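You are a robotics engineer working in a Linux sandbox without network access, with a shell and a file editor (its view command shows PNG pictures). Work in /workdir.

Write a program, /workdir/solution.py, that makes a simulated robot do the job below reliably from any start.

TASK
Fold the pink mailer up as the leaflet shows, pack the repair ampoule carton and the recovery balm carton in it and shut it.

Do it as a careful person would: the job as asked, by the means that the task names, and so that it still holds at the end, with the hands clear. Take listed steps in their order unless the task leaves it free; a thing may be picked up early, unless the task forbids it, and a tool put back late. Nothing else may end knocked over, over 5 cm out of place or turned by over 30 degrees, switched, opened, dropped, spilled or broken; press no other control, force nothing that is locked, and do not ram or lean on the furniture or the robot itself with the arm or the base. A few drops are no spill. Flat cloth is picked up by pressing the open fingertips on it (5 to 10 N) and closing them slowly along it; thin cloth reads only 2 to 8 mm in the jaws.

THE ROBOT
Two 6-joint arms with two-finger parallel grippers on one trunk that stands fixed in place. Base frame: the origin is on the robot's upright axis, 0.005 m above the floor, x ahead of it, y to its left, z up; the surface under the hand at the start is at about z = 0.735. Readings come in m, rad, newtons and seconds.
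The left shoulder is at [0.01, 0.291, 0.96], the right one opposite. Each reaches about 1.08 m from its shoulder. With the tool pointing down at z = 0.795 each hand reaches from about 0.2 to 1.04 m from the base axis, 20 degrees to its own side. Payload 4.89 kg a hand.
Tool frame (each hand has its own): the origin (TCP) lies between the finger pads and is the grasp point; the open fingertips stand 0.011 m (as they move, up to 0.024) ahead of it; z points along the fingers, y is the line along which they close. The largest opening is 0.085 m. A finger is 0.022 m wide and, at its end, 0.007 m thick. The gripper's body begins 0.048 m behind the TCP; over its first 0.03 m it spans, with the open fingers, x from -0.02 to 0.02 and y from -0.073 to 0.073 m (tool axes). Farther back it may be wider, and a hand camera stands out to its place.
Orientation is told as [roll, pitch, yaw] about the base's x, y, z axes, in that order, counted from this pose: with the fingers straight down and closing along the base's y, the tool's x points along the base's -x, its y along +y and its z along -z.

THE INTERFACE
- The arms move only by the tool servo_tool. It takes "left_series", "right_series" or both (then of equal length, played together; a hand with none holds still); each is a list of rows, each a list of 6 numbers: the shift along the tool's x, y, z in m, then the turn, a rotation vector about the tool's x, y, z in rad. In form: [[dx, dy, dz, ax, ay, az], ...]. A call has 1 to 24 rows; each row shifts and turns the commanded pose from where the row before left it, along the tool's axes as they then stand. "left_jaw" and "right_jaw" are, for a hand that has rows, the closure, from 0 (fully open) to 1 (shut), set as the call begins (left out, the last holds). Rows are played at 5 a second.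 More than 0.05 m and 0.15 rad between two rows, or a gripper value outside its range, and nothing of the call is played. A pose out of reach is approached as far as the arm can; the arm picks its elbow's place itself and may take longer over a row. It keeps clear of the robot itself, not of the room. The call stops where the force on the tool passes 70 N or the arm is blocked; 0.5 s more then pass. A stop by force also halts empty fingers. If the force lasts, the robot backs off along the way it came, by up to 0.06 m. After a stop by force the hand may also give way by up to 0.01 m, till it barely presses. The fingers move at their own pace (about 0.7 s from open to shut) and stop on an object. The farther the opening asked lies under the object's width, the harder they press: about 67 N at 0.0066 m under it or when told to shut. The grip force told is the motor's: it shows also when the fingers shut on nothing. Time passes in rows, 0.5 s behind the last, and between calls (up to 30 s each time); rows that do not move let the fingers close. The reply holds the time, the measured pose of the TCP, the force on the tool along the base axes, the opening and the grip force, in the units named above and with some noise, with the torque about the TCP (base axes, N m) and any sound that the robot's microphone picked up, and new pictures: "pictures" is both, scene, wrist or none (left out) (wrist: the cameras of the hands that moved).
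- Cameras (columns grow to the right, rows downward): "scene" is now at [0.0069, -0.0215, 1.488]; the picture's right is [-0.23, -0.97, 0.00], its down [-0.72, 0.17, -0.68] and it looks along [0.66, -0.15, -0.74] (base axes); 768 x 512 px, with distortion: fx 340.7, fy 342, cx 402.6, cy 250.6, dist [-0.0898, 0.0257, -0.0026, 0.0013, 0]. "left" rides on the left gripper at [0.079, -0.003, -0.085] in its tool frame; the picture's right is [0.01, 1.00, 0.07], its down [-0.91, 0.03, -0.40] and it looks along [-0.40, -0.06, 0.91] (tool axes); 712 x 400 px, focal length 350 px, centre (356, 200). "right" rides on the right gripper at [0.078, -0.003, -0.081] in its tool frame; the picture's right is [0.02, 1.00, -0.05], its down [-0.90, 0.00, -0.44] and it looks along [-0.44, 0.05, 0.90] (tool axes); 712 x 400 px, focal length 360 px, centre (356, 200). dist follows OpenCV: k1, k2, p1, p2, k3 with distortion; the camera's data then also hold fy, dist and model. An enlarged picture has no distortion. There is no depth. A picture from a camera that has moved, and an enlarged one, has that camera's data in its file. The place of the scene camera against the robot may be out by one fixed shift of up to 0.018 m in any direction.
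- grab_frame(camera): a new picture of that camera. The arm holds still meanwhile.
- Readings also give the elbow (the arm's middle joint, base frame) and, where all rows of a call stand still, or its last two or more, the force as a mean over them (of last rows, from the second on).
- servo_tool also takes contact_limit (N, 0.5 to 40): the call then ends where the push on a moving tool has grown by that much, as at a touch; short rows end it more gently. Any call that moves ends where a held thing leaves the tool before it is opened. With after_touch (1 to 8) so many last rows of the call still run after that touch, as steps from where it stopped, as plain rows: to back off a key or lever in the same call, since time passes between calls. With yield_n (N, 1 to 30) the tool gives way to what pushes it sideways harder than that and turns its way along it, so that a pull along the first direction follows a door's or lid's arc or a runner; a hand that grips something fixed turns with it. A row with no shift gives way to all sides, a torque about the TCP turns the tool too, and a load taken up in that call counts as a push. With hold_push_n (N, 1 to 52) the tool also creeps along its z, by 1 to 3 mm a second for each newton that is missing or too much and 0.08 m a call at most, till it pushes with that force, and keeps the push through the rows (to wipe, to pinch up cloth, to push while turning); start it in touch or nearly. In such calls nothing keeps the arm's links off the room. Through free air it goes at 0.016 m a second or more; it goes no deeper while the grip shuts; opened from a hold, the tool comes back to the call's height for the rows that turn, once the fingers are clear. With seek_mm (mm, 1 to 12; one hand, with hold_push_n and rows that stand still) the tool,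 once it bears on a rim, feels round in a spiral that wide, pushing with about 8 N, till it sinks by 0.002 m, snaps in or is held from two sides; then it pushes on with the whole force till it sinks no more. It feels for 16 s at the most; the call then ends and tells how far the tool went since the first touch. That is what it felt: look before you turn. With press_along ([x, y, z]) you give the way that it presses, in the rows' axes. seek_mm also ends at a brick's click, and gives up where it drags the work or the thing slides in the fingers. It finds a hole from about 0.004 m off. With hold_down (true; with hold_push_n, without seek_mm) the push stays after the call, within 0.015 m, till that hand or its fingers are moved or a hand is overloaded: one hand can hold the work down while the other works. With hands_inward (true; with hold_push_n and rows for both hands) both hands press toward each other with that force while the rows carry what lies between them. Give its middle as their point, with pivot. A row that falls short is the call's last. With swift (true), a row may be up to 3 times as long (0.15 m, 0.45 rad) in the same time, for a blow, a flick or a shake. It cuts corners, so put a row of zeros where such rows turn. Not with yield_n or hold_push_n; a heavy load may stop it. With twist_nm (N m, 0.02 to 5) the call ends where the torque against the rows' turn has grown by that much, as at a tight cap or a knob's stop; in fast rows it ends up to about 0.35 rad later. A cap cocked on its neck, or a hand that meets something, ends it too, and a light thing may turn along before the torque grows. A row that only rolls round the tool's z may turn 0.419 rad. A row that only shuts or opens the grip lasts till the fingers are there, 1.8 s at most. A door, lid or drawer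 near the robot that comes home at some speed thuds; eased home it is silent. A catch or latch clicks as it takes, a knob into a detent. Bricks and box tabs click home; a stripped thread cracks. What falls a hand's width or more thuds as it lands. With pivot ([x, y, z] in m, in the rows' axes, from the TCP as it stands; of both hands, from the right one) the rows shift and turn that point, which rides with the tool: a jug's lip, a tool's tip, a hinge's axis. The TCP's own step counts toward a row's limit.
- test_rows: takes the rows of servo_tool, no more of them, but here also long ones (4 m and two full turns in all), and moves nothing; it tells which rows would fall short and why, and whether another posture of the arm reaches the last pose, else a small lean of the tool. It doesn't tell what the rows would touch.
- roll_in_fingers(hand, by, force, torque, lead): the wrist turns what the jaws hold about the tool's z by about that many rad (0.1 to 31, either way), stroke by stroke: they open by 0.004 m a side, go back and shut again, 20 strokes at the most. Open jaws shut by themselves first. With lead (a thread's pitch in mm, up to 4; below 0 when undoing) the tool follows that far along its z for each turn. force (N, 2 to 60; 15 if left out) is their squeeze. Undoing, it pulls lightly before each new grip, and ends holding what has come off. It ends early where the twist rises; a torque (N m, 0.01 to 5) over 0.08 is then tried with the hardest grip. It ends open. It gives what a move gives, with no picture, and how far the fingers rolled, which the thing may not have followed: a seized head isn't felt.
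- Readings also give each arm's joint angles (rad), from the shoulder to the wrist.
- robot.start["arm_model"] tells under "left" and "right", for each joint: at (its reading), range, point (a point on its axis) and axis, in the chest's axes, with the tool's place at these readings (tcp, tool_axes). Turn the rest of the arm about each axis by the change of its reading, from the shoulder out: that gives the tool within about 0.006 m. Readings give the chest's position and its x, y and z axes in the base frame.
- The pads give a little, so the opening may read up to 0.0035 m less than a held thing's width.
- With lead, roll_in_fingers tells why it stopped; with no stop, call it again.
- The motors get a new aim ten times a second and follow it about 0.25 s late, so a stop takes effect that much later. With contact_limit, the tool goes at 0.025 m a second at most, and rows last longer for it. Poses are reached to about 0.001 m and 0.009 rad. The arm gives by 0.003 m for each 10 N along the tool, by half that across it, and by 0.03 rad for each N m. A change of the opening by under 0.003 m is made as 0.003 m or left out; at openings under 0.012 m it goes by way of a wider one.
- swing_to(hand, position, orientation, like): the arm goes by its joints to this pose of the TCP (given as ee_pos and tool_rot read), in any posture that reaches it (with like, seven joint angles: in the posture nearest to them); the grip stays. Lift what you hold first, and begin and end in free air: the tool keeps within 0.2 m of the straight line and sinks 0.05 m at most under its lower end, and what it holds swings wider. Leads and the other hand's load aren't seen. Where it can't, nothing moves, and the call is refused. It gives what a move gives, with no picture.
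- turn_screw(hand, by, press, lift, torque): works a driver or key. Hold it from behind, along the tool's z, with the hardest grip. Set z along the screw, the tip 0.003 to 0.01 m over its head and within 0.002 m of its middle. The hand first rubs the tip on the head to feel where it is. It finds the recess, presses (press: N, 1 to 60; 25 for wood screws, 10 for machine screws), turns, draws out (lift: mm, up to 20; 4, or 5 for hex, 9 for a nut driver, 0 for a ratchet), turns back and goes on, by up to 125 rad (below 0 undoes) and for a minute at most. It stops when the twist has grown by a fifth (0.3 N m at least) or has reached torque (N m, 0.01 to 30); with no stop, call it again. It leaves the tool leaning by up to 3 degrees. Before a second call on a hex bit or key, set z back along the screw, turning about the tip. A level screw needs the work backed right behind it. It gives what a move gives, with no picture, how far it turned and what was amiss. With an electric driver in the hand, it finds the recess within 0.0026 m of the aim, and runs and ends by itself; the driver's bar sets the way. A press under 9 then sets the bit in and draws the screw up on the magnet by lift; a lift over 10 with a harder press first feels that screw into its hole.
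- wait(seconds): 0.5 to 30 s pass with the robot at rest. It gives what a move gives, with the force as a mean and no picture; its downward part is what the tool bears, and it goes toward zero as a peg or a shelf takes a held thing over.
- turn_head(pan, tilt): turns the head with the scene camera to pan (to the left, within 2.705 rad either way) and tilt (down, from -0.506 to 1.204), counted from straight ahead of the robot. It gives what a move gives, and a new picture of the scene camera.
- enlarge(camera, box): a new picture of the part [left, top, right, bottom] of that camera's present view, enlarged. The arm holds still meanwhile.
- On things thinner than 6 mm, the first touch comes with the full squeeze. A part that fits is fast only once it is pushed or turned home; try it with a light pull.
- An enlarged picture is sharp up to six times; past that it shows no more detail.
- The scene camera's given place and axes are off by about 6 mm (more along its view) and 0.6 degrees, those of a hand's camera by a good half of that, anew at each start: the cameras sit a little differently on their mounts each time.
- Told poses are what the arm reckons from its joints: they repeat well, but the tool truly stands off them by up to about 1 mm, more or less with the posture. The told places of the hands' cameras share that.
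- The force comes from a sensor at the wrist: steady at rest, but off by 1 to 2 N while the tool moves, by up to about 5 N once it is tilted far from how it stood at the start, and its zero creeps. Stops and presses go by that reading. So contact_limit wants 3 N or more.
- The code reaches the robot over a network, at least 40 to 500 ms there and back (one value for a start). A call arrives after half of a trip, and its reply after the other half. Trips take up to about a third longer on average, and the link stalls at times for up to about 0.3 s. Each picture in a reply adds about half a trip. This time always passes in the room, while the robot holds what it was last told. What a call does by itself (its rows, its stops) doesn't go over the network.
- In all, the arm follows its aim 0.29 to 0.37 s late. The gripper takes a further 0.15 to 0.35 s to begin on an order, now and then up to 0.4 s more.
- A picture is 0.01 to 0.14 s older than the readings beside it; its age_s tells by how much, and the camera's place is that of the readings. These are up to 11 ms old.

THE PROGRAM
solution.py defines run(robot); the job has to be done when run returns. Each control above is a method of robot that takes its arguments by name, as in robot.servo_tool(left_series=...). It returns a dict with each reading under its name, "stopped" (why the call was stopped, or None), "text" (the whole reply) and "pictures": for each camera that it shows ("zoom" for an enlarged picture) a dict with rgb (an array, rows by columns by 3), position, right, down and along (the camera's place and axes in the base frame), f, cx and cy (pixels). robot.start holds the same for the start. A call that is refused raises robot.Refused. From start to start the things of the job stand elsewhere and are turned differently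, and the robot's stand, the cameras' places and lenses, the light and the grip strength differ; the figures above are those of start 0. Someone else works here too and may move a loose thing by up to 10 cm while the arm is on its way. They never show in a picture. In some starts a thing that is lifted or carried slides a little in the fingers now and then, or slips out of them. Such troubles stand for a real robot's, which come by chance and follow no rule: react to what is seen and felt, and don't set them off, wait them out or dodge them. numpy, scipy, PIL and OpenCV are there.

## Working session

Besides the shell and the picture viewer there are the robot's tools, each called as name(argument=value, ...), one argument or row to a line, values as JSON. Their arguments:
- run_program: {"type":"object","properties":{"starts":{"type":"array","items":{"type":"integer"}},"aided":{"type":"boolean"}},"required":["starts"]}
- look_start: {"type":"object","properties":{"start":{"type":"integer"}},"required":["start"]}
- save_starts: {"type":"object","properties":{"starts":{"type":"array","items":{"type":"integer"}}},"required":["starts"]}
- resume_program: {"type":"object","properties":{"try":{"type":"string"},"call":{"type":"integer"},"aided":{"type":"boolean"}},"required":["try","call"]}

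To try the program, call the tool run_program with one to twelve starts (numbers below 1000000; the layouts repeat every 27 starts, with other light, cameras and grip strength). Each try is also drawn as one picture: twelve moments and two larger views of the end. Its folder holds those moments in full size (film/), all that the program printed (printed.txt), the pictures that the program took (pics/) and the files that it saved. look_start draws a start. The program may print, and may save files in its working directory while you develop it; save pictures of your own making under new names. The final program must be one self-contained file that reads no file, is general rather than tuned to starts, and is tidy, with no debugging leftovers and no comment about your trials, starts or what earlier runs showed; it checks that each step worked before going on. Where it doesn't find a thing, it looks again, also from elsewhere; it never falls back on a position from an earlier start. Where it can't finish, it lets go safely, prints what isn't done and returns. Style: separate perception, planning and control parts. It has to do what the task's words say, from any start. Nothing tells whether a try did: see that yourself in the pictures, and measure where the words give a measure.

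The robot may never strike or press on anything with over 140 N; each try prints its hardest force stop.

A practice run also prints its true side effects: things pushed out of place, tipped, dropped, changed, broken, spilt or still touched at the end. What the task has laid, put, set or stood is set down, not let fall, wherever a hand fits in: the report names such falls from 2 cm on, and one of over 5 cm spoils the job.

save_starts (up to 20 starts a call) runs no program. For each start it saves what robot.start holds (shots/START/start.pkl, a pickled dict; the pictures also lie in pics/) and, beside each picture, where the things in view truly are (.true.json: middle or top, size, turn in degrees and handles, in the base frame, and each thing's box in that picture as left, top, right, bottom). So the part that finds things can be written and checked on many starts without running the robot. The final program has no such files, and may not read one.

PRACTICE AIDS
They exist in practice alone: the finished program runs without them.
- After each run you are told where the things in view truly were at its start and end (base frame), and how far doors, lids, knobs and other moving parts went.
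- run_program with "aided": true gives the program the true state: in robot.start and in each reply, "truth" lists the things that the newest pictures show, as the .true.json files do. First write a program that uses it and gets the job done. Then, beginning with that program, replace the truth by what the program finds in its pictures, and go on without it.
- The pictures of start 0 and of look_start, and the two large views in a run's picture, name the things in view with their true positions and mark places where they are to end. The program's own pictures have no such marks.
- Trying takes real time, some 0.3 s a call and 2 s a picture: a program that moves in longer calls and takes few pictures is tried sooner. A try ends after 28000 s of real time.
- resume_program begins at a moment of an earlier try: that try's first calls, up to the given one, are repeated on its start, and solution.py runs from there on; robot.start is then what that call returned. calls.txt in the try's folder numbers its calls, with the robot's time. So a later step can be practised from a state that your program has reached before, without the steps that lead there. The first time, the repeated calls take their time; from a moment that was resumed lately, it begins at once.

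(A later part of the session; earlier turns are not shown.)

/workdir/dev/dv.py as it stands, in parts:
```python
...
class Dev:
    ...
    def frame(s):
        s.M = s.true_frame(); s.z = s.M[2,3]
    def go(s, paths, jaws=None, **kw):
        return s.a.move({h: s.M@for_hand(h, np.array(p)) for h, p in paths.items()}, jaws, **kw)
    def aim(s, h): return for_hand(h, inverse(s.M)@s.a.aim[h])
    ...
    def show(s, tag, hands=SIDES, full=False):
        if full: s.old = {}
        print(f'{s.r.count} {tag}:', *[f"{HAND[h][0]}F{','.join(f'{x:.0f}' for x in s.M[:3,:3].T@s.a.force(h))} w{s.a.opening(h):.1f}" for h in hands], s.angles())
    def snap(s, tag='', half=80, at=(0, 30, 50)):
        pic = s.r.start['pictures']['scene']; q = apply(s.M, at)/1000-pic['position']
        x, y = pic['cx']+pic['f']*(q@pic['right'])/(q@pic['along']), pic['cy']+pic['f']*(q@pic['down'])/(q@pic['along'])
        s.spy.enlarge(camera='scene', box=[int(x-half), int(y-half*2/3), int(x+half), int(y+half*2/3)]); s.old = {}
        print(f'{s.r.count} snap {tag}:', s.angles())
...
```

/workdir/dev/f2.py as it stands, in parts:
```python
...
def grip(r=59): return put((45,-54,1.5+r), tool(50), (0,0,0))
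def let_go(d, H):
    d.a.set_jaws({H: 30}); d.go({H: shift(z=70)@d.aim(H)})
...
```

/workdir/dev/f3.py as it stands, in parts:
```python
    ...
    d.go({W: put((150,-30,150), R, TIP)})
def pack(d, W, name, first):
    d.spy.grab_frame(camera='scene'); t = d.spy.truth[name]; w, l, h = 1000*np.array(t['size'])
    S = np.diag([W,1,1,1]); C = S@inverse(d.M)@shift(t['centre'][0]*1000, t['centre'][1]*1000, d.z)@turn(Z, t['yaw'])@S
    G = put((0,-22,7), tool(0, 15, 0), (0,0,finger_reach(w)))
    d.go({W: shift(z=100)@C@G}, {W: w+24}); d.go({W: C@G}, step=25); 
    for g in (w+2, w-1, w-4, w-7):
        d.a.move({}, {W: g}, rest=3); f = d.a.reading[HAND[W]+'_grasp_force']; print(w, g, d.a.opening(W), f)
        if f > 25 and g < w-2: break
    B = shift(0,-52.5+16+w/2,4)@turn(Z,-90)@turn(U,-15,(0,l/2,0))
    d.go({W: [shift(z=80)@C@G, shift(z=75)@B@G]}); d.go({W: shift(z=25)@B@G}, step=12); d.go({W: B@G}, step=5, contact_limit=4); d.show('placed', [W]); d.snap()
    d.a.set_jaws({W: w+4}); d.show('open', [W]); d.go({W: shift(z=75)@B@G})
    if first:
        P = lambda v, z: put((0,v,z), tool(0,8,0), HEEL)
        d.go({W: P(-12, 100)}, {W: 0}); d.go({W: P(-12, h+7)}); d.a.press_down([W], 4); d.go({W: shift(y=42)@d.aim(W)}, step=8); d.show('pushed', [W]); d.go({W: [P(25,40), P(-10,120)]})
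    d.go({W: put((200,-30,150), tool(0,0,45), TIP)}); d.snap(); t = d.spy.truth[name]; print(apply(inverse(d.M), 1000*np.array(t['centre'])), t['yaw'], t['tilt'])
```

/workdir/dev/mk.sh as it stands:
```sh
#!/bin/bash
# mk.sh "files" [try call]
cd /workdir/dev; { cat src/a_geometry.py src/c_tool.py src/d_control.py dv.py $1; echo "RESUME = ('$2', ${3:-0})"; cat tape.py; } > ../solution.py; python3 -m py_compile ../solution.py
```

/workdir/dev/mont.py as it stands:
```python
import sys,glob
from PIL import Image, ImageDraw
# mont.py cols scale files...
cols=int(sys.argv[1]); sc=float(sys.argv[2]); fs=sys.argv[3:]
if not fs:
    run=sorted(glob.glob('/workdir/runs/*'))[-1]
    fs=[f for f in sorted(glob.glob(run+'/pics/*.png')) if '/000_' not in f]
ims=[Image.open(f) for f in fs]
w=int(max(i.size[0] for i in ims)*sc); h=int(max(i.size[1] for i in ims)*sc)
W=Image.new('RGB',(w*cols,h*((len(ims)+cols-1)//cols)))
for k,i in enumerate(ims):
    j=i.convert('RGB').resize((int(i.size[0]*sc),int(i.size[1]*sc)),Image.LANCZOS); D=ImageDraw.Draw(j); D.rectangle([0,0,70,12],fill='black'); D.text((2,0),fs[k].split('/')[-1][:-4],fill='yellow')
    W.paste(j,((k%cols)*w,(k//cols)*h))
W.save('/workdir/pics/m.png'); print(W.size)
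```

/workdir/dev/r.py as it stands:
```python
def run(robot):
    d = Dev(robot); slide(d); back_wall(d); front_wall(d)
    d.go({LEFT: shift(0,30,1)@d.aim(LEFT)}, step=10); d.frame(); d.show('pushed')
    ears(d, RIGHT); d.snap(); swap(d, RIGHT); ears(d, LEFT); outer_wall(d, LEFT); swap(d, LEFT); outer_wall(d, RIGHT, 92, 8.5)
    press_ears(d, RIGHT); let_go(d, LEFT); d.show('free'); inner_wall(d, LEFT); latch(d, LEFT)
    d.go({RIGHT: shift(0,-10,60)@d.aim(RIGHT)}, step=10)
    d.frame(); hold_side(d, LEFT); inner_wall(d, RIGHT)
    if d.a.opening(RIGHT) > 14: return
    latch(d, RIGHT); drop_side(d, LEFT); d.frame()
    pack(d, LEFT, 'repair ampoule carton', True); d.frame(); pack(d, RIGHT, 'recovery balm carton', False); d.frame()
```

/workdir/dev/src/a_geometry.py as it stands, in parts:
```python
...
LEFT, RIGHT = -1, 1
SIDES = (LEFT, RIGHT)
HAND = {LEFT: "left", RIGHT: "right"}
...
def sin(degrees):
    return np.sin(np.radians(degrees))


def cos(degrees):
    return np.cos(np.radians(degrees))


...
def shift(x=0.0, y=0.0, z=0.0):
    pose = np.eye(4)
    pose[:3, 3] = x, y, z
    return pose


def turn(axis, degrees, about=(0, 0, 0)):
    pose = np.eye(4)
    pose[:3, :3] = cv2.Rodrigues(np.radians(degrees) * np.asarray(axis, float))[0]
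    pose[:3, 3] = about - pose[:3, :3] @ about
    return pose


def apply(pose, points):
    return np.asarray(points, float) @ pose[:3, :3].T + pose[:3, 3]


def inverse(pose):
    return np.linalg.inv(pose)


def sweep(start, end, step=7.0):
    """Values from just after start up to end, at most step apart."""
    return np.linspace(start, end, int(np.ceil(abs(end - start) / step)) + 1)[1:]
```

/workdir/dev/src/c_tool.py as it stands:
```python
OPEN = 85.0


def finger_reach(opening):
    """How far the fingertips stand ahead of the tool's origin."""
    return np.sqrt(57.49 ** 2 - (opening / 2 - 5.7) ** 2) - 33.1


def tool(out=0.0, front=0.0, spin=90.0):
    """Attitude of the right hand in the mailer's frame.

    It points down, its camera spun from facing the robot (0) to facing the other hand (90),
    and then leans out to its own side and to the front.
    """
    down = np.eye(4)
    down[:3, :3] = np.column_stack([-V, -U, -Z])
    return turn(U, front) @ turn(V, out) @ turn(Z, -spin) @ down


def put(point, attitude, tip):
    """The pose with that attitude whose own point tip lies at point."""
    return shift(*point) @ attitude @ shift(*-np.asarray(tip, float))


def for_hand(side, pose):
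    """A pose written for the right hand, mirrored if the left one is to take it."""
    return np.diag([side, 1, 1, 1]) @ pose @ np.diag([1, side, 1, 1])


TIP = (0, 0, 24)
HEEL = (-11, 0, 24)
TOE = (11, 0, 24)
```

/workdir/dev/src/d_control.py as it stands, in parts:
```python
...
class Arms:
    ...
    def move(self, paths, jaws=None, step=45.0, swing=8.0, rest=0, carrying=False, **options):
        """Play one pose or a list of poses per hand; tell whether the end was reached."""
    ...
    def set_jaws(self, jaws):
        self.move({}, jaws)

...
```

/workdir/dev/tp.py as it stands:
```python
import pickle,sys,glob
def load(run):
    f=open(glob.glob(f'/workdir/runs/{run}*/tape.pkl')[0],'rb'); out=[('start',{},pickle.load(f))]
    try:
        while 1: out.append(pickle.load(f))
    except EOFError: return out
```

```bash
cd /workdir/dev
python3 - <<'E'
s=open('f3.py').read()
s=s[:s.index('def pack')]+'''def park(d, H): d.go({H: put((260,-40,140), tool(0,0,0), TIP)})
def pack(d, W, name, first):
    d.spy.grab_frame(camera='scene'); t = d.spy.truth[name]; w, l, h = 1000*np.array(t['size'])
    S = np.diag([W,1,1,1]); C = S@inverse(d.M)@shift(t['centre'][0]*1000, t['centre'][1]*1000, d.z)@turn(Z, t['yaw'])@S
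    G = put((0,-14,5), tool(0, 0, 0), (0,0,finger_reach(w)))
    d.go({W: shift(z=80)@C@G}, {W: w+24}); d.go({W: C@G}, step=25); 
    for g in (w+2, w-1, w-4, w-7):
        d.a.move({}, {W: g}, rest=3); f = d.a.reading[HAND[W]+'_grasp_force']
        if f > 18 and g < w-2: break
    B = lambda dv, z: shift(18, 52.5-l/2+dv, z)@G
    d.go({W: [shift(z=80)@C@G, shift(220)@B(-35,80), B(-35,75)]}); d.go({W: [B(-10,70), B(4,70), B(2.5,70)]}, step=6); d.show('backstop', [W])
    d.go({W: B(2.5,2)}, step=5, contact_limit=4); d.show('placed', [W]); print(d.aim(W)[:3,3]-B(2.5,3)[:3,3]); d.snap()
    d.a.set_jaws({W: w+4}); d.show('open', [W]); d.go({W: B(0,80)}); d.frame()
    if first:
        P = lambda u, z: put((u,-10,z), tool(0,0,0), TIP)
        d.go({W: P(-26, 85)}, {W: 0}); d.go({W: P(-26, 10)}, step=20); d.go({W: P(83-w-13-6, 10)}, step=8); d.show('pushed', [W]); d.go({W: [P(0,15), P(0,100)]})
    park(d, W); d.snap(); t = d.spy.truth[name]; print(apply(inverse(d.M), 1000*np.array(t['centre'])), t['yaw'], t['tilt'])
def hold_front(d, H):
    d.go({H: shift(0,-15)@grip(140)}, {H: 30}); d.go({H: [grip(100), grip()]}, step=25); d.a.set_jaws({H: 0}); d.show('front held')
def wing(d, W, cycles=3):
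    R = tool(65)
    def P(a, w, dd=40, r=50):
        pad = (0, -w/2-3, finger_reach(w)-4)
        return put((79.2+dd*cos(a)+6*sin(a), 54-dd*sin(a)+6*cos(a), 64.5+r), R, pad)
    w = 50
    d.go({W: [shift(90,-40,30)@P(-25,w), shift(70)@P(-25,w), P(-25,w)]}, {W: w}); d.show('behind')
    for a0, a in ((-25,30),(30,60),(60,90),(90,120),(120,140)):
        d.go({W: [P(x,w) for x in sweep(a0,a,12)]}); d.show(f'wing{a}')
    d.snap()
    Q = lambda w: put((48,55.5,114.5), R, (0,w/2,finger_reach(w)-4))
    for k in range(cycles):
        for w in (30, 18, 12):
            d.go({W: Q(w)}, {W: w}, rest=2); d.show(f'pinch{w}')
        if k == 0: d.snap()
        d.go({W: Q(50)}, {W: 50}, rest=2); d.show('open')
        d.go({W: [P(x,50) for x in sweep(130,65,15)]}); d.show('rest')
        d.go({W: [P(x,50) for x in sweep(65,140,15)]})
    d.go({W: Q(12)}, {W: 12}, rest=2)
'''
open('f3.py','w').write(s)
s=open('r.py').read()
s=s.replace("    pack(d, LEFT","    park(d, RIGHT); park(d, LEFT); pack(d, LEFT")+"    hold_front(d, LEFT); wing(d, RIGHT)\n"
open('r.py','w').write(s)
E
python3 - <<'E'
import sys; sys.path.insert(0,'/workdir/dev')
exec(open('/workdir/dev/src/a_geometry.py').read()+open('/workdir/dev/src/c_tool.py').read())
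print(tool(65).round(2)); print(tool(0,0,0).round(2))
from tp import load
T=load('026')
for i in range(142,148): print(i,T[i][0],{k:(len(v) if isinstance(v,list) else v) for k,v in T[i][1].items()})
E
```

```text
[[-0.42 -0.   -0.91  0.  ]
 [-0.    1.    0.    0.  ]
 [ 0.91  0.   -0.42  0.  ]
 [ 0.    0.    0.    1.  ]]
[[ 0. -1.  0.  0.]
 [-1.  0.  0.  0.]
 [ 0.  0. -1.  0.]
 [ 0.  0.  0.  1.]]
142 servo_tool {'right_series': 7}
143 servo_tool {'right_series': 3}
144 servo_tool {'left_series': 1, 'left_jaw': 0.6470588235294117}
145 servo_tool {'left_series': 3}
146 grab_frame {'camera': 'scene'}
147 servo_tool {'left_series': 4, 'left_jaw': 0.15294117647058825}
```

```bash
cd /workdir/dev; ./mk.sh "f1.py f2.py f3.py r.py" 026_start0 145
```

```text
(no output)
```

resume_program(
  try="026_start0",
  call=145,
  aided=true,
)

```text
start 0: the program ran to its end; ended at 402 s after 64 calls; force stops 0; side effects: care box front is still touched; care box lid is still touched; care box right dust is still touched; picture: runs/027_start0/film.png
truly, at the start (base frame, m): pink mailer middle [0.665, -0.172, 0.736], turned -99.0 degrees; repair ampoule carton middle [0.768, 0.091, 0.744], turned -83.0 degrees; pink mailer inside top [0.669, -0.173, 0.738], turned -99.0 degrees; recovery balm carton middle [0.621, -0.568, 0.744], turned -71.0 degrees; pink mailer left front ear middle [0.601, -0.049, 0.736], turned to -0.0 degrees (shut 90.0, open 0.0); pink mailer left inner wall middle [0.697, 0.017, 0.736], turned to 0.0 degrees (shut 90.0, open 0.0); pink mailer left wall top middle [0.691, -0.017, 0.736], turned to 0.0 degrees (shut 90.0, open 0.0); pink mailer left outer wall middle [0.685, -0.051, 0.736], turned to -0.0 degrees (shut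 90.0, open 0.0); pink mailer right inner wall middle [0.634, -0.361, 0.736], turned to 0.0 degrees (shut 90.0, open 0.0); pink mailer right wall top middle [0.639, -0.328, 0.736], turned to 0.0 degrees (shut 90.0, open 0.0); pink mailer front wall middle [0.581, -0.158, 0.736], turned to 0.0 degrees (shut 90.0, open 0.0); pink mailer right outer wall middle [0.645, -0.293, 0.736], turned to -0.0 degrees (shut 90.0, open 0.0); pink mailer right front ear middle [0.564, -0.268, 0.736], turned to -0.0 degrees (shut 90.0, open 0.0); pink mailer left back ear middle [0.767, -0.076, 0.736], turned to 0.0 degrees (shut 90.0, open 0.0); pink mailer right back ear middle [0.73, -0.296, 0.736], turned to 0.0 degrees (shut 90.0, open 0.0); pink mailer right lid wing middle [0.816, -0.301, 0.736], turned to 0.0 degrees (shut 90.0, open 0.0)
truly, at the end (base frame, m): pink mailer middle [0.647, -0.157, 0.738], turned -94.0 degrees; repair ampoule carton middle [0.654, -0.119, 0.748], turned -98.0 degrees; pink mailer inside top [0.651, -0.157, 0.739], turned -94.0 degrees; recovery balm carton middle [0.649, -0.174, 0.749], turned -93.0 degrees; pink mailer right lid wing middle [0.681, -0.237, 0.854], turned to 91.2 degrees (shut 90.0, open 0.0); pink mailer front wall middle [0.594, -0.153, 0.77], turned to 89.3 degrees (shut 90.0, open 0.0); pink mailer left front ear middle [0.623, -0.067, 0.768], turned to 89.5 degrees (shut 90.0, open 0.0); pink mailer right wall top middle [0.642, -0.244, 0.801], turned to 91.4 degrees (shut 90.0, open 0.0); pink mailer left wall top middle [0.654, -0.069, 0.8], turned to 91.3 degrees (shut 90.0, open 0.0); pink mailer left inner wall middle [0.654, -0.073, 0.769], turned to 88.0 degrees (shut 90.0, open 0.0); pink mailer left outer wall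 middle [0.654, -0.065, 0.769], turned to 89.5 degrees (shut 90.0, open 0.0); pink mailer right back ear middle [0.673, -0.246, 0.769], turned to 89.4 degrees (shut 90.0, open 0.0); pink mailer right outer wall middle [0.642, -0.247, 0.77], turned to 89.5 degrees (shut 90.0, open 0.0); pink mailer right inner wall middle [0.642, -0.24, 0.77], turned to 87.9 degrees (shut 90.0, open 0.0); pink mailer lid middle [0.709, -0.16, 0.852], turned to -0.2 degrees (shut 90.0, open 0.0); pink mailer left back ear middle [0.686, -0.071, 0.768], turned to 89.4 degrees (shut 90.0, open 0.0)
truly, parts that move: pink mailer left front ear turns from 90 (shut) to 0 (open) degrees: -0 at the start, -0 to 89.5 on the way, 89.5 at the end; pink mailer left inner wall turns from 90 (shut) to 0 (open) degrees: 0 at the start, 0 to 88 on the way, 88 at the end; pink mailer left wall top turns from 90 (shut) to 0 (open) degrees: 0 at the start, 0 to 91.7 on the way, 91.3 at the end; pink mailer left outer wall turns from 90 (shut) to 0 (open) degrees: -0 at the start, -0 to 90.4 on the way, 89.5 at the end; pink mailer right inner wall turns from 90 (shut) to 0 (open) degrees: 0 at the start, 0 to 109.4 on the way, 87.9 at the end; pink mailer right wall top turns from 90 (shut) to 0 (open) degrees: 0 at the start, 0 to 98.9 on the way, 91.4 at the end; pink mailer front wall turns from 90 (shut) to 0 (open) degrees: 0 at the start, 0 to 91.2 on the way, 89.3 at the end; pink mailer right outer wall turns from 90 (shut) to 0 (open) degrees: -0 at the start, -0 to 90.3 on the way, 89.5 at the end
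162 pushed: lF1,0,0 w0.0 RWing=11 @-16,1,-0 y-1.3 t0
165 snap : LIW=88 LOW=90 LWT=92 L=-1 RBE=90 RFE=90 RIW=86 RWing=11 ROW=90 RWT=93 @-16,1,-0 y-1.2 t0
[-50.7   7.1  13.2] -104.0 0
173 backstop: rF-0,0,-0 w40.5 BW=89 FW=90 @-0,-0,-0 y0.2 t0
  !174 STOP stopped in row 14 (right hand): the force on the tool changed by as mu
174 placed: rF0,-0,0 w40.5  @-0,1,-0 y-0.1 t0
[-0.8 -1.3  7. ]
175 snap : BW=89 FW=90 LIW=88 LOW=90 LWT=92 L=-1 RBE=90 RFE=90 RIW=86 RWing=11 ROW=90 RWT=93 @-0,1,-0 y-0.1 t0
176 open: rF0,0,0 w45.3  @-1,1,-0 y0.2 t0
179 snap : LIW=88 LOW=90 LWT=92 L=-1 RBE=90 RFE=90 RIW=86 RWing=11 ROW=90 RWT=93 @0,0,-0 y-0.2 t0
[17.9  2.4 13.2] -100.0 0
182 front held: lF1,2,2 w3.3 rF0,0,-0 w45.3 BW=89 FW=90 @0,0,-0 y0.2 t0
183 behind: lF2,1,2 w2.7 rF-1,-0,-0 w50.4  @0,0,-0 y0.2 t0
184 wing30: lF1,0,2 w2.7 rF-0,1,-0 w50.4 BW=90 L=2 RWing=28 @-0,-0,1 y-0.4 t0
185 wing60: lF-1,0,2 w2.7 rF1,1,-0 w50.4 L=4 RWing=55 @-1,1,2 y-0.1 t1
186 wing90: lF-0,0,2 w2.7 rF1,1,-1 w50.4 FW=91 RWing=94 @-1,1,2 y-0.1 t2
187 wing120: lF-0,1,2 w2.7 rF1,-0,-0 w50.4 FW=90 L=1 RWing=126 @-1,1,1 y0.2 t0
188 wing140: lF0,2,2 w2.7 rF1,-0,-0 w50.4 L=-0 RWing=143 @-1,1,-0 y0.3 t0
189 snap : BW=91 FW=90 LIW=88 LOW=90 LWT=92 RBE=90 RIW=86 RWing=143 ROW=90 RWT=93 @-1,1,-0 y0.3 t0
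190 pinch30: lF1,2,2 w2.7 rF0,0,-0 w30.3 RWing=144 @-1,1,-0 y0.1 t0
191 pinch18: lF1,1,2 w2.7 rF-1,0,-0 w17.7 RWing=159 @-0,0,-0 y0.0 t0
192 pinch12: lF1,0,3 w2.7 rF-1,0,0 w10.5 RWing=168 @-0,0,-0 y-0.0 t0
193 snap : BW=90 FW=90 LIW=88 LOW=90 LWT=92 RBE=90 RIW=86 RWing=168 ROW=90 RWT=93 @-0,0,-0 y-0.0 t0
194 open: lF1,1,2 w2.7 rF-1,0,0 w50.4 RFE=90 RWing=122 @0,0,-0 y-0.1 t0
195 rest: lF29,17,10 w3.6 rF-29,-20,13 w56.7 FW=86 RIW=87 RWing=91 RWT=92 @11,4,3 y-3.0 t2
197 pinch30: lF-13,-1,2 w3.3 rF14,3,-0 w56.4 FW=90 L=-3 RWing=101 @-10,4,1 y4.0 t0
198 pinch18: lF-11,3,2 w3.6 rF11,-2,-1 w56.4  @-10,5,1 y4.6 t1
199 pinch12: lF-10,5,2 w3.6 rF11,-4,-1 w56.4 L=-1 @-10,6,1 y4.9 t1
200 open: lF-18,-7,2 w3.3 rF19,9,1 w56.4 FW=91 L=-5 @-10,1,1 y3.4 t1
201 rest: lF25,17,9 w3.6 rF-26,-18,13 w56.4 FW=86 L=0 RWing=87 @9,5,3 y-2.3 t2
203 pinch30: lF-16,-1,2 w3.6 rF17,3,-0 w56.1 BW=89 FW=90 L=-3 RWing=97 @-12,4,1 y5.0 t0
204 pinch18: lF-13,3,2 w3.6 rF14,-2,-0 w56.1 L=-2 @-12,6,1 y5.3 t1
205 pinch12: lF-12,4,3 w3.9 rF13,-3,-0 w56.1 L=-1 RWing=98 @-12,6,1 y5.6 t1
206 open: lF-21,-8,3 w3.6 rF20,10,2 w56.1 BW=91 FW=91 L=-4 RWing=97 @-11,1,1 y4.2 t1
207 rest: lF21,16,7 w3.3 rF-18,-15,9 w55.5 BW=84 FW=87 L=1 RWing=81 @7,5,2 y-1.5 t1
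```

```bash
cd /workdir; head -14 runs/027_start0/printed.txt; python3 dev/mont.py 3 0.6 $(ls runs/027_start0/pics/*zoom*.png | tail -6)
```

```text
155 backstop: lF-0,0,0 w46.8 LWT=92 @0,2,-0 y0.3 t0
  !156 STOP stopped in row 14 (left hand): the force on the tool changed by as muc
156 placed: lF0,0,1 w46.8  @0,3,-0 y0.1 t0
[ 1.1  1.1 -1.4]
157 snap : BW=89 FW=90 LIW=88 LOW=90 LWT=92 L=-1 RBE=90 RFE=90 RIW=86 ROW=90 RWT=93 @0,3,-0 y0.1 t0
158 open: lF0,0,1 w51.9  @0,3,-0 y0.1 t0
162 pushed: lF1,0,0 w0.0 RWing=11 @-16,1,-0 y-1.3 t0
165 snap : LIW=88 LOW=90 LWT=92 L=-1 RBE=90 RFE=90 RIW=86 RWing=11 ROW=90 RWT=93 @-16,1,-0 y-1.2 t0
[-50.7   7.1  13.2] -104.0 0
173 backstop: rF-0,0,-0 w40.5 BW=89 FW=90 @-0,-0,-0 y0.2 t0
  !174 STOP stopped in row 14 (right hand): the force on the tool changed by as mu
174 placed: rF0,-0,0 w40.5  @-0,1,-0 y-0.1 t0
[-0.8 -1.3  7. ]
175 snap : BW=89 FW=90 LIW=88 LOW=90 LWT=92 L=-1 RBE=90 RFE=90 RIW=86 RWing=11 ROW=90 RWT=93 @-0,1,-0 y-0.1 t0
(1380, 614)
```

View /workdir/pics/m.png

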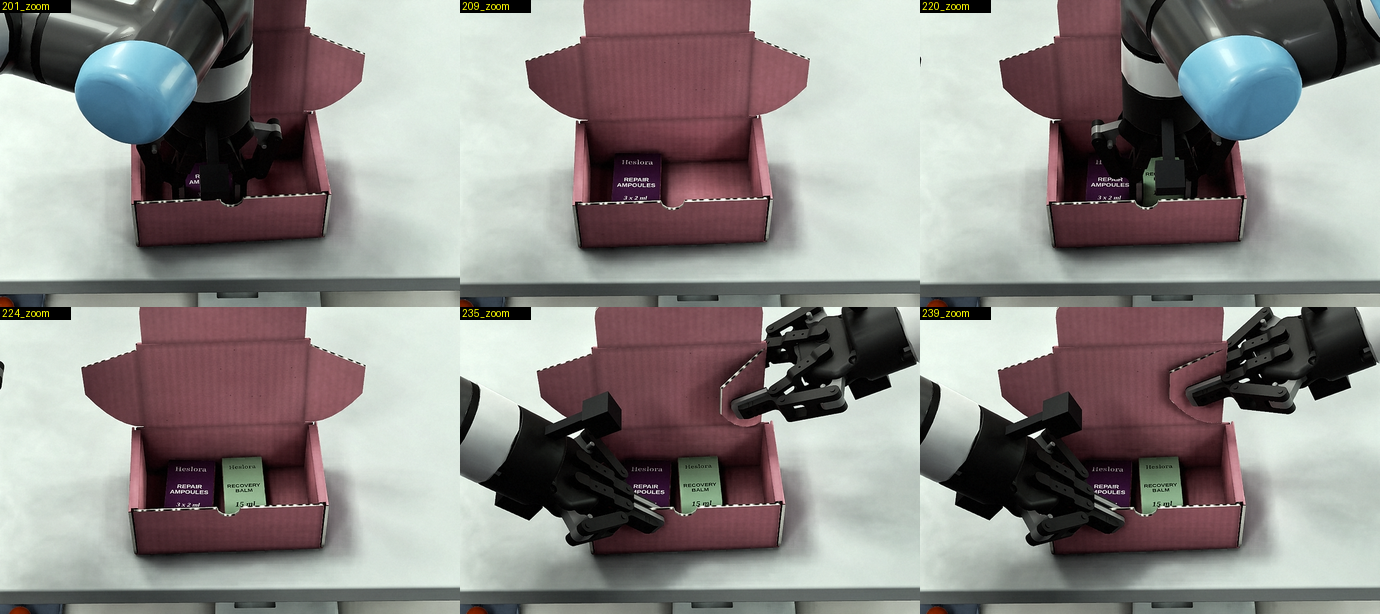

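```bash
cd /workdir/dev; python3 - <<'E'
s=open('f3.py').read()
s=s[:s.index('def wing')]+'''def wing(d, W, cycles=3, keep=False):
    R = tool(65); w = 70
    def P(a, dd=40, r=50):
        pad = (0, -w/2-3, finger_reach(w)-4)
        return put((79.2+dd*cos(a)+6*sin(a), 54-dd*sin(a)+6*cos(a), 64.5+r), R, pad)
    Q = lambda w: put((48,55.5,114.5), R, (0,w/2,finger_reach(w)-4))
    def release():
        d.go({W: P(150)}, {W: w}, step=10); d.go({W: [P(x) for x in sweep(150,60,15)]}); d.show('rest', [W])
    def leave():
        release(); d.go({W: shift(70,0,30)@P(60)})
    d.go({W: [shift(90,-40,30)@P(-25), shift(70)@P(-25), P(-25)]}, {W: w})
    for k in range(cycles):
        if k: release()
        d.go({W: [P(x) for x in sweep(60 if k else -25,140,12)]})
        d.go({W: Q(30)}, {W: 30}, step=8); d.go({W: Q(10)}, {W: 10}, step=5, rest=1); d.show(f'pinch')
    if keep: return leave
    leave()
def on_lid(lid, r): return np.array([0, 54-r*sin(lid), 64.5+r*cos(lid)])
def tuck_pose(lid, a, s=42, u=0):
    t = lid+a; off = 1.5+max(13*abs(cos(t))-3*abs(sin(t)), 6.5*abs(cos(t)))
    R = turn(Z,-20*np.clip((t-90)/60,-1,1.5))@tool(50)
    return put(on_lid(lid,105)+(u, -s*sin(t)+off*cos(t), s*cos(t)+off*sin(t)), R, HEEL)
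def lid_pose(t, r=45, u=10):
    off = 1.5+max(13*abs(cos(t))-3*abs(sin(t)), 6.5*abs(cos(t)))
    return put(on_lid(t,r)+(u, off*cos(t), off*sin(t)), turn(Z,30*np.clip(1-t/70,0,1))@tool(50), HEEL)
def shut(d, leave):
    T, L = LEFT, RIGHT
    d.go({T: [shift(120)@tuck_pose(0,-25), tuck_pose(0,-25)]}, {T: 0})
    for a0,a in ((-25,30),(30,70),(70,100)): d.go({T: [tuck_pose(0,x) for x in sweep(a0,a,12)]}); d.show(f'tuck{a}')
    leave(); d.go({L: [shift(150,30)@lid_pose(0), shift(0,20)@lid_pose(0)]}, {L: 0}); d.go({L: lid_pose(0), T: tuck_pose(0,112)}, step=8); d.snap()
    for a0,a in ((0,15),(15,30),(30,45),(45,54),(54,60)):
        d.go({T: [tuck_pose(x,112) for x in sweep(a0,a,4)], L: [lid_pose(x) for x in sweep(a0,a,4)]}); d.show(f'lid{a}')
    d.snap()
    d.go({L: lid_pose(70), T: shift(0,-12)@d.aim(T)}, step=3); d.show('in')
    d.go({L: lid_pose(88), T: shift(80,-40,60)@d.aim(T)}, step=15); d.show('down')
    d.go({T: [shift(z=30)@lid_pose(90,95), lid_pose(90,95), shift(z=-6)@lid_pose(90,95)]}, step=10); d.show('press')
    d.go({h: shift(z=50)@d.aim(h) for h in SIDES}); d.go({h: shift(150)@d.aim(h) for h in SIDES}); d.snap()
'''
open('f3.py','w').write(s)
s=open('r.py').read()
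s=s.replace("wing(d, RIGHT)","leave = wing(d, RIGHT, 3, True); let_go(d, LEFT); wing(d, LEFT, 4); d.snap(); shut(d, leave)")
open('r.py','w').write(s)
E
./mk.sh "f1.py f2.py f3.py r.py" 027_start0 182
```

```text
(no output)
```

resume_program(
  try="027_start0",
  call=182,
  aided=true,
)

```text
start 0: the program ran to its end; ended at 464 s after 61 calls; force stops 0; side effects: none; picture: runs/028_start0/film.png
truly, at the start (base frame, m): pink mailer middle [0.665, -0.172, 0.736], turned -99.0 degrees; repair ampoule carton middle [0.768, 0.091, 0.744], turned -83.0 degrees; pink mailer inside top [0.669, -0.173, 0.738], turned -99.0 degrees; recovery balm carton middle [0.621, -0.568, 0.744], turned -71.0 degrees; pink mailer left front ear middle [0.601, -0.049, 0.736], turned to -0.0 degrees (shut 90.0, open 0.0); pink mailer left inner wall middle [0.697, 0.017, 0.736], turned to 0.0 degrees (shut 90.0, open 0.0); pink mailer left wall top middle [0.691, -0.017, 0.736], turned to 0.0 degrees (shut 90.0, open 0.0); pink mailer left outer wall middle [0.685, -0.051, 0.736], turned to -0.0 degrees (shut 90.0, open 0.0); pink mailer right inner wall middle [0.634, -0.361, 0.736], turned to 0.0 degrees (shut 90.0, open 0.0); pink mailer right wall top middle [0.639, -0.328, 0.736], turned to 0.0 degrees (shut 90.0, open 0.0); pink mailer front wall middle [0.581, -0.158, 0.736], turned to 0.0 degrees (shut 90.0, open 0.0); pink mailer right outer wall middle [0.645, -0.293, 0.736], turned to -0.0 degrees (shut 90.0, open 0.0); pink mailer right front ear middle [0.564, -0.268, 0.736], turned to -0.0 degrees (shut 90.0, open 0.0); pink mailer left back ear middle [0.767, -0.076, 0.736], turned to 0.0 degrees (shut 90.0, open 0.0); pink mailer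 right back ear middle [0.73, -0.296, 0.736], turned to 0.0 degrees (shut 90.0, open 0.0); pink mailer right lid wing middle [0.816, -0.301, 0.736], turned to 0.0 degrees (shut 90.0, open 0.0)
truly, at the end (base frame, m): pink mailer middle [0.655, -0.167, 0.736], turned -104.0 degrees; repair ampoule carton middle [0.667, -0.129, 0.747], turned -108.0 degrees; pink mailer inside top [0.659, -0.168, 0.738], turned -104.0 degrees; recovery balm carton middle [0.651, -0.184, 0.747], turned -104.0 degrees; pink mailer right wall top middle [0.633, -0.252, 0.799], turned to 93.3 degrees (shut 90.0, open 0.0); pink mailer right lid wing middle [0.634, -0.238, 0.814], turned to 103.2 degrees (shut 90.0, open 0.0); pink mailer left lid wing middle [0.671, -0.092, 0.813], turned to 98.3 degrees (shut 90.0, open 0.0); pink mailer left wall top middle [0.677, -0.082, 0.799], turned to 91.6 degrees (shut 90.0, open 0.0); pink mailer left front ear middle [0.648, -0.075, 0.766], turned to 89.5 degrees (shut 90.0, open 0.0); pink mailer right outer wall middle [0.633, -0.255, 0.768], turned to 89.6 degrees (shut 90.0, open 0.0); pink mailer left outer wall middle [0.678, -0.079, 0.768], turned to 89.6 degrees (shut 90.0, open 0.0); pink mailer right inner wall middle [0.634, -0.248, 0.768], turned to 86.0 degrees (shut 90.0, open 0.0); pink mailer left inner wall middle [0.676, -0.086, 0.768], turned to 87.7 degrees (shut 90.0, open 0.0); pink mailer tuck flap middle [0.599, -0.152, 0.86], turned to 44.7 degrees (shut 90.0, open 0.0); pink mailer lid middle [0.666, -0.17, 0.831], turned to 51.1 degrees (shut 90.0, open 0.0); pink mailer front wall middle [0.603, -0.154, 0.767], turned to 90.8 degrees (shut 90.0, open 0.0)
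truly, parts that move: pink mailer left front ear turns from 90 (shut) to 0 (open) degrees: -0 at the start, -0 to 89.5 on the way, 89.5 at the end; pink mailer left inner wall turns from 90 (shut) to 0 (open) degrees: 0 at the start, 0 to 87.7 on the way, 87.7 at the end; pink mailer left wall top turns from 90 (shut) to 0 (open) degrees: 0 at the start, 0 to 91.7 on the way, 91.6 at the end; pink mailer left outer wall turns from 90 (shut) to 0 (open) degrees: -0 at the start, -0 to 89.6 on the way, 89.6 at the end; pink mailer right inner wall turns from 90 (shut) to 0 (open) degrees: 0 at the start, 0 to 86 on the way, 86 at the end; pink mailer right wall top turns from 90 (shut) to 0 (open) degrees: 0 at the start, 0 to 93.4 on the way, 93.3 at the end; pink mailer front wall turns from 90 (shut) to 0 (open) degrees: 0 at the start, 0 to 90.8 on the way, 90.8 at the end; pink mailer right outer wall turns from 90 (shut) to 0 (open) degrees: -0 at the start, -0 to 89.6 on the way, 89.6 at the end
182 front held: lF1,2,2 w3.3 rF0,0,-0 w45.3 BW=89 FW=90 @0,0,-0 y0.2 t0
186 pinch: lF1,2,2 w2.7 rF-1,-0,-0 w9.6 LBE=90 LFE=90 RWing=170 @0,0,-0 y-0.1 t0
188 rest: rF-1,0,-0 w70.5 RWing=91 @-0,0,-0 y-0.0 t0
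191 pinch: lF2,1,3 w2.7 rF-1,0,-1 w9.6 RWing=170 @0,0,-0 y-0.1 t0
193 rest: rF-1,-0,-0 w69.9 RWing=96 @-0,0,-0 y-0.0 t0
196 pinch: lF1,-0,2 w2.7 rF-1,1,0 w8.4 L=0 RWing=172 @0,-0,-0 y-0.1 t0
202 pinch: lF1,1,2 w8.4 rF-0,1,-0 w8.1 BW=90 LWing=172 L=-1 @-1,-2,-0 y-0.1 t0
204 rest: lF2,1,2 w69.9 LWing=90 @-2,-1,-0 y-1.4 t0
207 pinch: lF1,0,2 w10.5 rF-0,1,-0 w8.1 LWing=170 @-2,-1,-0 y-0.7 t0
209 rest: lF2,1,2 w70.5 LWing=94 @-3,-0,-0 y-2.1 t0
212 pinch: lF1,0,1 w8.4 rF-1,1,0 w8.1 LWing=172 @-2,-1,-0 y-0.3 t0
214 rest: lF2,1,2 w70.8 LWing=97 @-3,-1,-0 y-1.0 t0
217 pinch: lF1,0,2 w9.9 rF-1,1,-0 w8.1 LWing=170 @-3,-1,-0 y-0.7 t0
219 rest: lF2,1,2 w70.5 LWing=98 @-5,1,-0 y-3.6 t0
221 snap : BW=90 FW=90 LBE=90 LWing=98 LOW=90 LWT=92 RIW=86 RWing=172 ROW=90 RWT=93 @-5,1,-0 y-3.6 t0
223 tuck30: lF1,6,1 w0.0 rF-1,-4,0 w8.7 LIW=88 L=3 TF=14 @-3,2,-0 y-0.7 t0
224 tuck70: lF1,5,5 w0.0 rF0,-3,-0 w8.7 TF=57 @-3,2,-0 y0.0 t0
225 tuck100: lF-1,3,6 w0.0 rF-0,-0,-0 w8.4 TF=90 @-3,2,-0 y-0.3 t0
227 rest: rF-1,0,0 w70.5 L=5 RWing=104 TF=88 @-5,10,-0 y2.1 t0
231 snap : BW=91 FW=90 LBE=90 LIW=88 LWing=98 LWT=92 L=9 RIW=86 RWing=103 ROW=90 RWT=93 TF=94 @-6,14,-0 y-1.2 t0
232 lid15: lF-0,1,6 w0.0 rF-1,0,-1 w0.0 L=23 TF=88 @-7,13,-0 y-1.6 t0
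233 lid30: lF1,1,5 w0.0 rF-1,0,-1 w0.0 LFE=90 L=37 TF=82 @-6,14,-0 y-1.4 t0
234 lid45: lF0,0,6 w0.0 rF-1,0,-1 w0.0 L=50 TF=79 @-6,14,-0 y-1.5 t0
235 lid54: lF-0,-0,5 w0.0 rF-1,0,0 w0.0 L=58 TF=77 @-6,15,-0 y-1.5 t0
236 lid60: lF0,-1,5 w0.0 rF-1,0,0 w0.0 L=64 TF=74 @-6,16,-0 y-1.8 t0
237 snap : BW=91 FW=90 LFE=90 LIW=88 LWing=98 LWT=92 L=64 RIW=86 RWing=103 ROW=90 RWT=93 TF=74 @-6,16,-0 y-1.8 t0
238 in: lF1,1,3 w0.0 rF-1,2,3 w0.0 L=71 TF=52 @-6,15,-0 y-2.0 t0
239 down: lF1,0,2 w0.0 rF-1,0,6 w0.0 LOW=90 L=86 TF=48 @-5,13,-0 y-2.3 t0
240 press: lF1,-4,15 w0.0 rF-0,2,3 w0.0 L=87 TF=41 @-4,15,-0 y-2.6 t0
243 snap : LBE=90 LFE=90 LIW=88 LWing=98 LOW=90 LWT=92 L=51 RIW=86 RWing=103 ROW=90 RWT=93 TF=45 @-6,16,-0 y-3.0 t0
```

```bash
cd /workdir; head -4 runs/028_start0/printed.txt; python3 dev/mont.py 2 0.7 $(ls runs/028_start0/pics/*zoom*.png | tail -4)
```

```text
182 front held: lF1,2,2 w3.3 rF0,0,-0 w45.3 BW=89 FW=90 @0,0,-0 y0.2 t0
186 pinch: lF1,2,2 w2.7 rF-1,-0,-0 w9.6 LBE=90 LFE=90 RWing=170 @0,0,-0 y-0.1 t0
188 rest: rF-1,0,-0 w70.5 RWing=91 @-0,0,-0 y-0.0 t0
191 pinch: lF2,1,3 w2.7 rF-1,0,-1 w9.6 RWing=170 @0,0,-0 y-0.1 t0
(1074, 716)
```

View /workdir/pics/m.png

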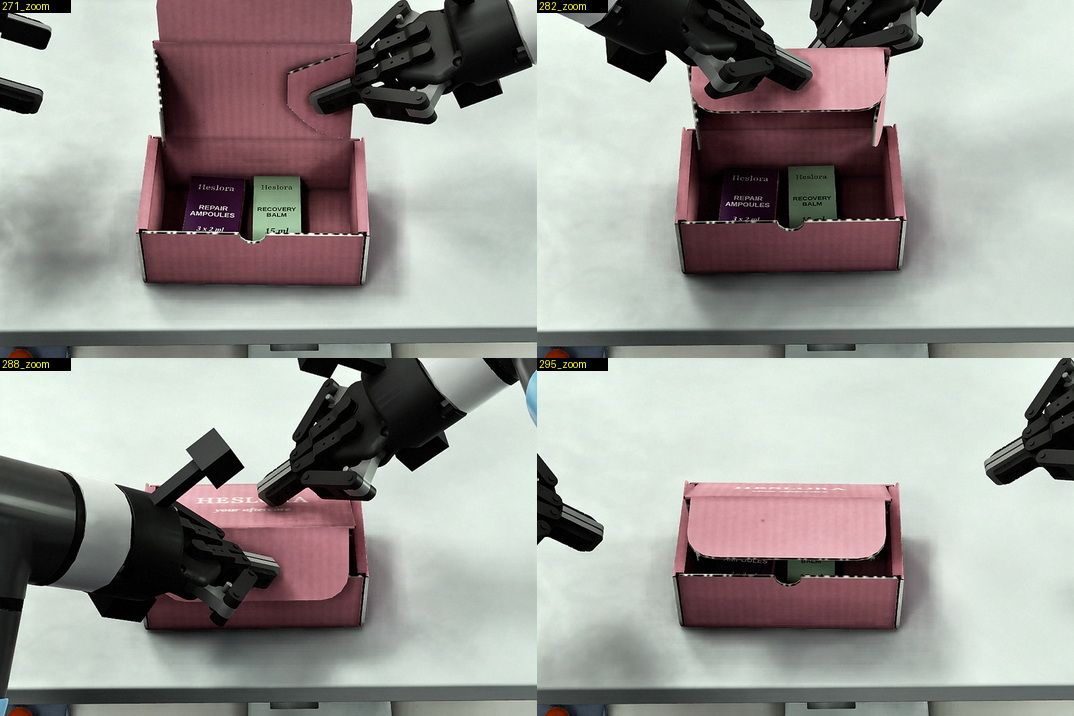

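```bash
cd /workdir/dev; cat >> src/c_tool.py <<'E'
def touch(point, normal, attitude):
    """The pose in which the shut fingertips touch a surface at that point."""
    facing = attitude[:3, :3].T @ normal
    half = np.array([11, 6.5])
    contact = -half * np.clip(facing[:2] / 0.3, -1, 1)
    overlap = half @ np.abs(facing[:2]) + contact @ facing[:2]
    return put(point + overlap * np.asarray(normal), attitude, (*contact, TIP[2]))


E
python3 - <<'E'
s=open('f3.py').read()
s=s[:s.index('def tuck_pose')]+'''def tuck_pose(lid, a, s=42, u=0):
    t = lid+a; n = np.array([0,cos(t),sin(t)])
    return touch(on_lid(lid,105)+(u, -s*sin(t), s*cos(t))+1.5*n, n, tool(30, np.clip(t-125,-20,20), 0))
def lid_pose(t, r=30, u=0):
    n = np.array([0,cos(t),sin(t)])
    return touch(on_lid(t,r)+(u,0,0)+1.5*n, n, tool(38, np.clip(t-45,-25,10), 0))
def shut(d, leave):
    T, L = LEFT, RIGHT
    d.go({T: [shift(120,0,20)@tuck_pose(0,-25), tuck_pose(0,-25)]}, {T: 0})
    for a0,a in ((-25,30),(30,70),(70,100),(100,122),(122,40)): d.go({T: [tuck_pose(0,x) for x in sweep(a0,a,12)]}); d.show(f'tuck{a}')
    leave(); d.frame(); d.go({L: [shift(150,30)@lid_pose(0), shift(0,20)@lid_pose(0)]}, {L: 0}); d.go({L: lid_pose(0)}, step=8); d.show('backed')
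    d.go({T: [tuck_pose(0,x,46) for x in sweep(40,120,8)]}); d.show('folded'); d.snap()
    for a0,a in ((0,15),(15,30),(30,45),(45,54),(54,61)):
        d.go({T: [tuck_pose(x,120,46) for x in sweep(a0,a,4)], L: [lid_pose(x) for x in sweep(a0,a,4)]}); d.show(f'lid{a}')
    d.snap()
    d.go({L: shift(z=-6)@d.aim(L)}, step=3); d.show('held'); d.go({T: shift(0,-25,3)@d.aim(T)}, step=4); d.show('in')
    top = lambda a: touch(on_lid(a,92)+(25,0,1.5), Z, tool(30,20,0))
    d.go({T: [shift(z=70)@d.aim(T), top(50)]}); 
    for a0,a in ((50,75),(75,85),(85,90),(90,96)): d.go({T: [top(x) for x in sweep(a0,a,3)]}); d.show(f'press{a}')
    d.go({h: shift(z=50)@d.aim(h) for h in SIDES}); d.go({h: shift(150)@d.aim(h) for h in SIDES}); d.snap(); d.spy.wait(seconds=20); d.snap()
'''
open('f3.py','w').write(s)
E
./mk.sh "f1.py f2.py f3.py r.py" 028_start0 221
```

```text
(no output)
```

resume_program(
  try="028_start0",
  call=221,
  aided=true,
)

```text
start 0: the program ran to its end; ended at 498 s after 31 calls; force stops 0; side effects: none; picture: runs/029_start0/film.png
truly, at the start (base frame, m): pink mailer middle [0.665, -0.172, 0.736], turned -99.0 degrees; repair ampoule carton middle [0.768, 0.091, 0.744], turned -83.0 degrees; pink mailer inside top [0.669, -0.173, 0.738], turned -99.0 degrees; recovery balm carton middle [0.621, -0.568, 0.744], turned -71.0 degrees; pink mailer left front ear middle [0.601, -0.049, 0.736], turned to -0.0 degrees (shut 90.0, open 0.0); pink mailer left inner wall middle [0.697, 0.017, 0.736], turned to 0.0 degrees (shut 90.0, open 0.0); pink mailer left wall top middle [0.691, -0.017, 0.736], turned to 0.0 degrees (shut 90.0, open 0.0); pink mailer left outer wall middle [0.685, -0.051, 0.736], turned to -0.0 degrees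 (shut 90.0, open 0.0); pink mailer right inner wall middle [0.634, -0.361, 0.736], turned to 0.0 degrees (shut 90.0, open 0.0); pink mailer right wall top middle [0.639, -0.328, 0.736], turned to 0.0 degrees (shut 90.0, open 0.0); pink mailer front wall middle [0.581, -0.158, 0.736], turned to 0.0 degrees (shut 90.0, open 0.0); pink mailer right outer wall middle [0.645, -0.293, 0.736], turned to -0.0 degrees (shut 90.0, open 0.0); pink mailer right front ear middle [0.564, -0.268, 0.736], turned to -0.0 degrees (shut 90.0, open 0.0); pink mailer left back ear middle [0.767, -0.076, 0.736], turned to 0.0 degrees (shut 90.0, open 0.0); pink mailer right back ear middle [0.73, -0.296, 0.736], turned to 0.0 degrees (shut 90.0, open 0.0); pink mailer right lid wing middle [0.816, -0.301, 0.736], turned to 0.0 degrees (shut 90.0, open 0.0)
truly, at the end (base frame, m): pink mailer middle [0.656, -0.162, 0.736], turned -96.0 degrees; repair ampoule carton middle [0.662, -0.123, 0.747], turned -99.0 degrees; pink mailer inside top [0.66, -0.162, 0.738], turned -96.0 degrees; recovery balm carton middle [0.654, -0.182, 0.747], turned -96.0 degrees; pink mailer right wall top middle [0.647, -0.249, 0.799], turned to 93.3 degrees (shut 90.0, open 0.0); pink mailer left wall top middle [0.665, -0.075, 0.799], turned to 91.6 degrees (shut 90.0, open 0.0); pink mailer left front ear middle [0.634, -0.072, 0.767], turned to 89.5 degrees (shut 90.0, open 0.0); pink mailer right back ear middle [0.676, -0.252, 0.766], turned to 89.5 degrees (shut 90.0, open 0.0); pink mailer right outer wall middle [0.647, -0.253, 0.768], turned to 89.6 degrees (shut 90.0, open 0.0); pink mailer left outer wall middle [0.665, -0.072, 0.768], turned to 89.6 degrees (shut 90.0, open 0.0); pink mailer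 right inner wall middle [0.647, -0.246, 0.768], turned to 86.0 degrees (shut 90.0, open 0.0); pink mailer right lid wing middle [0.65, -0.236, 0.774], turned to 103.3 degrees (shut 90.0, open 0.0); pink mailer left inner wall middle [0.664, -0.079, 0.768], turned to 87.7 degrees (shut 90.0, open 0.0); pink mailer left lid wing middle [0.665, -0.086, 0.774], turned to 98.4 degrees (shut 90.0, open 0.0); pink mailer right front ear middle [0.617, -0.246, 0.767], turned to 89.5 degrees (shut 90.0, open 0.0); pink mailer lid middle [0.656, -0.162, 0.797], turned to 91.5 degrees (shut 90.0, open 0.0)
truly, parts that move: pink mailer left front ear turns from 90 (shut) to 0 (open) degrees: -0 at the start, -0 to 89.5 on the way, 89.5 at the end; pink mailer left inner wall turns from 90 (shut) to 0 (open) degrees: 0 at the start, 0 to 87.7 on the way, 87.7 at the end; pink mailer left wall top turns from 90 (shut) to 0 (open) degrees: 0 at the start, 0 to 91.6 on the way, 91.6 at the end; pink mailer left outer wall turns from 90 (shut) to 0 (open) degrees: -0 at the start, -0 to 89.6 on the way, 89.6 at the end; pink mailer right inner wall turns from 90 (shut) to 0 (open) degrees: 0 at the start, 0 to 86 on the way, 86 at the end; pink mailer right wall top turns from 90 (shut) to 0 (open) degrees: 0 at the start, 0 to 93.4 on the way, 93.3 at the end; pink mailer front wall turns from 90 (shut) to 0 (open) degrees: 0 at the start, 0 to 90.1 on the way, 89.3 at the end; pink mailer right outer wall turns from 90 (shut) to 0 (open) degrees: -0 at the start, -0 to 89.6 on the way, 89.6 at the end
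221 snap : BW=90 FW=90 LBE=90 LWing=98 LOW=90 LWT=92 RIW=86 RWing=172 ROW=90 RWT=93 @-5,1,-0 y-3.6 t0
  !222 left hand out of reach, approached as far as the arm can: row 14 (row 14: joint 3 at its end (1 is at the shoulder); short by 0.021 m and 0.0 rad)
  !223 left hand out of reach, approached as far as the arm can: row 1 (row 1: joint 3 at its end (1 is at the shoulder); short by 0.012 m and 0.017 rad)
223 tuck30: lF1,3,1 w0.0 rF-1,1,0 w8.1 RBE=90 RFE=90 @-6,1,-0 y-3.3 t0
224 tuck70: lF1,6,3 w0.0 rF-0,-4,-0 w9.6 L=4 TF=54 @-1,-1,-0 y2.4 t0
225 tuck100: lF2,5,5 w0.0 rF-0,-3,0 w9.6 TF=86 @-1,-1,-0 y2.1 t0
226 tuck122: lF1,1,7 w0.0 rF-0,-0,0 w8.1 L=1 TF=116 @-2,-1,-0 y0.8 t0
227 tuck40: lF1,2,1 w0.0 rF-1,-0,0 w8.1 L=-0 TF=60 @-3,-2,-0 y0.0 t0
229 rest: rF-1,0,-0 w70.8 RWing=104 @-11,12,-0 y5.3 t0
232 backed: lF2,2,0 w0.0 rF-0,1,-1 w0.0 LIW=88 @0,-0,-0 y0.3 t0
233 folded: lF1,0,7 w0.0 rF-1,1,-1 w0.0 L=9 TF=115 @1,2,-0 y0.7 t0
234 snap : BW=91 LIW=88 LWing=98 LOW=90 LWT=92 L=9 RBE=90 RIW=86 RWing=103 ROW=90 RWT=93 TF=115 @1,2,-0 y0.7 t0
235 lid15: lF0,0,5 w0.0 rF-1,1,-1 w0.0 FW=90 L=16 @1,4,-0 y0.9 t0
236 lid30: lF-1,-2,6 w0.0 rF-1,2,0 w0.0 LFE=90 L=27 @1,2,-0 y0.8 t0
237 lid45: lF1,-2,5 w0.0 rF-1,2,1 w0.0 L=42 @1,2,-0 y0.8 t0
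238 lid54: lF1,-2,4 w0.0 rF-1,2,3 w0.0 L=50 @1,3,-0 y0.2 t0
239 lid61: lF1,-2,4 w0.0 rF-2,2,3 w0.0 L=58 @0,4,-0 y-0.3 t0
240 snap : BW=91 FW=90 LFE=90 LIW=88 LWing=98 LWT=92 L=58 RBE=90 RIW=86 RWing=103 RWT=93 TF=115 @0,4,-0 y-0.3 t0
241 held: lF-0,-3,2 w0.0 rF-1,1,12 w0.0 L=60 @0,4,-0 y-0.3 t0
242 in: lF-0,0,2 w0.0 rF-1,0,8 w0.0 L=63 ROW=90 TF=106 @0,4,-0 y0.1 t0
244 press75: lF0,1,4 w0.0 rF-1,1,0 w0.0 L=73 TF=102 @0,4,-0 y-0.3 t0
245 press85: lF0,1,4 w0.0 rF-1,1,0 w0.0 LOW=90 L=83 TF=96 @0,3,-0 y-0.3 t0
246 press90: lF0,-0,5 w0.0 rF-1,0,1 w0.0 L=87 TF=92 @0,3,-0 y-0.3 t0
247 press96: lF0,-1,10 w0.0 rF-1,1,0 w0.0 L=92 TF=88 @0,4,-0 y-0.0 t0
250 snap : LFE=90 LIW=88 LWing=98 LOW=90 LWT=92 L=92 RBE=90 RFE=90 RIW=86 RWing=103 ROW=90 RWT=93 @0,4,-0 y-0.3 t0
252 snap : LFE=90 LIW=88 LWing=98 LOW=90 LWT=92 L=92 RBE=90 RFE=90 RIW=86 RWing=103 ROW=90 RWT=93 @0,4,-0 y-0.3 t0
```

```bash
cd /workdir; python3 dev/mont.py 2 0.7 $(ls runs/029_start0/pics/*zoom*.png | tail -4)
```

```text
(1074, 716)
```

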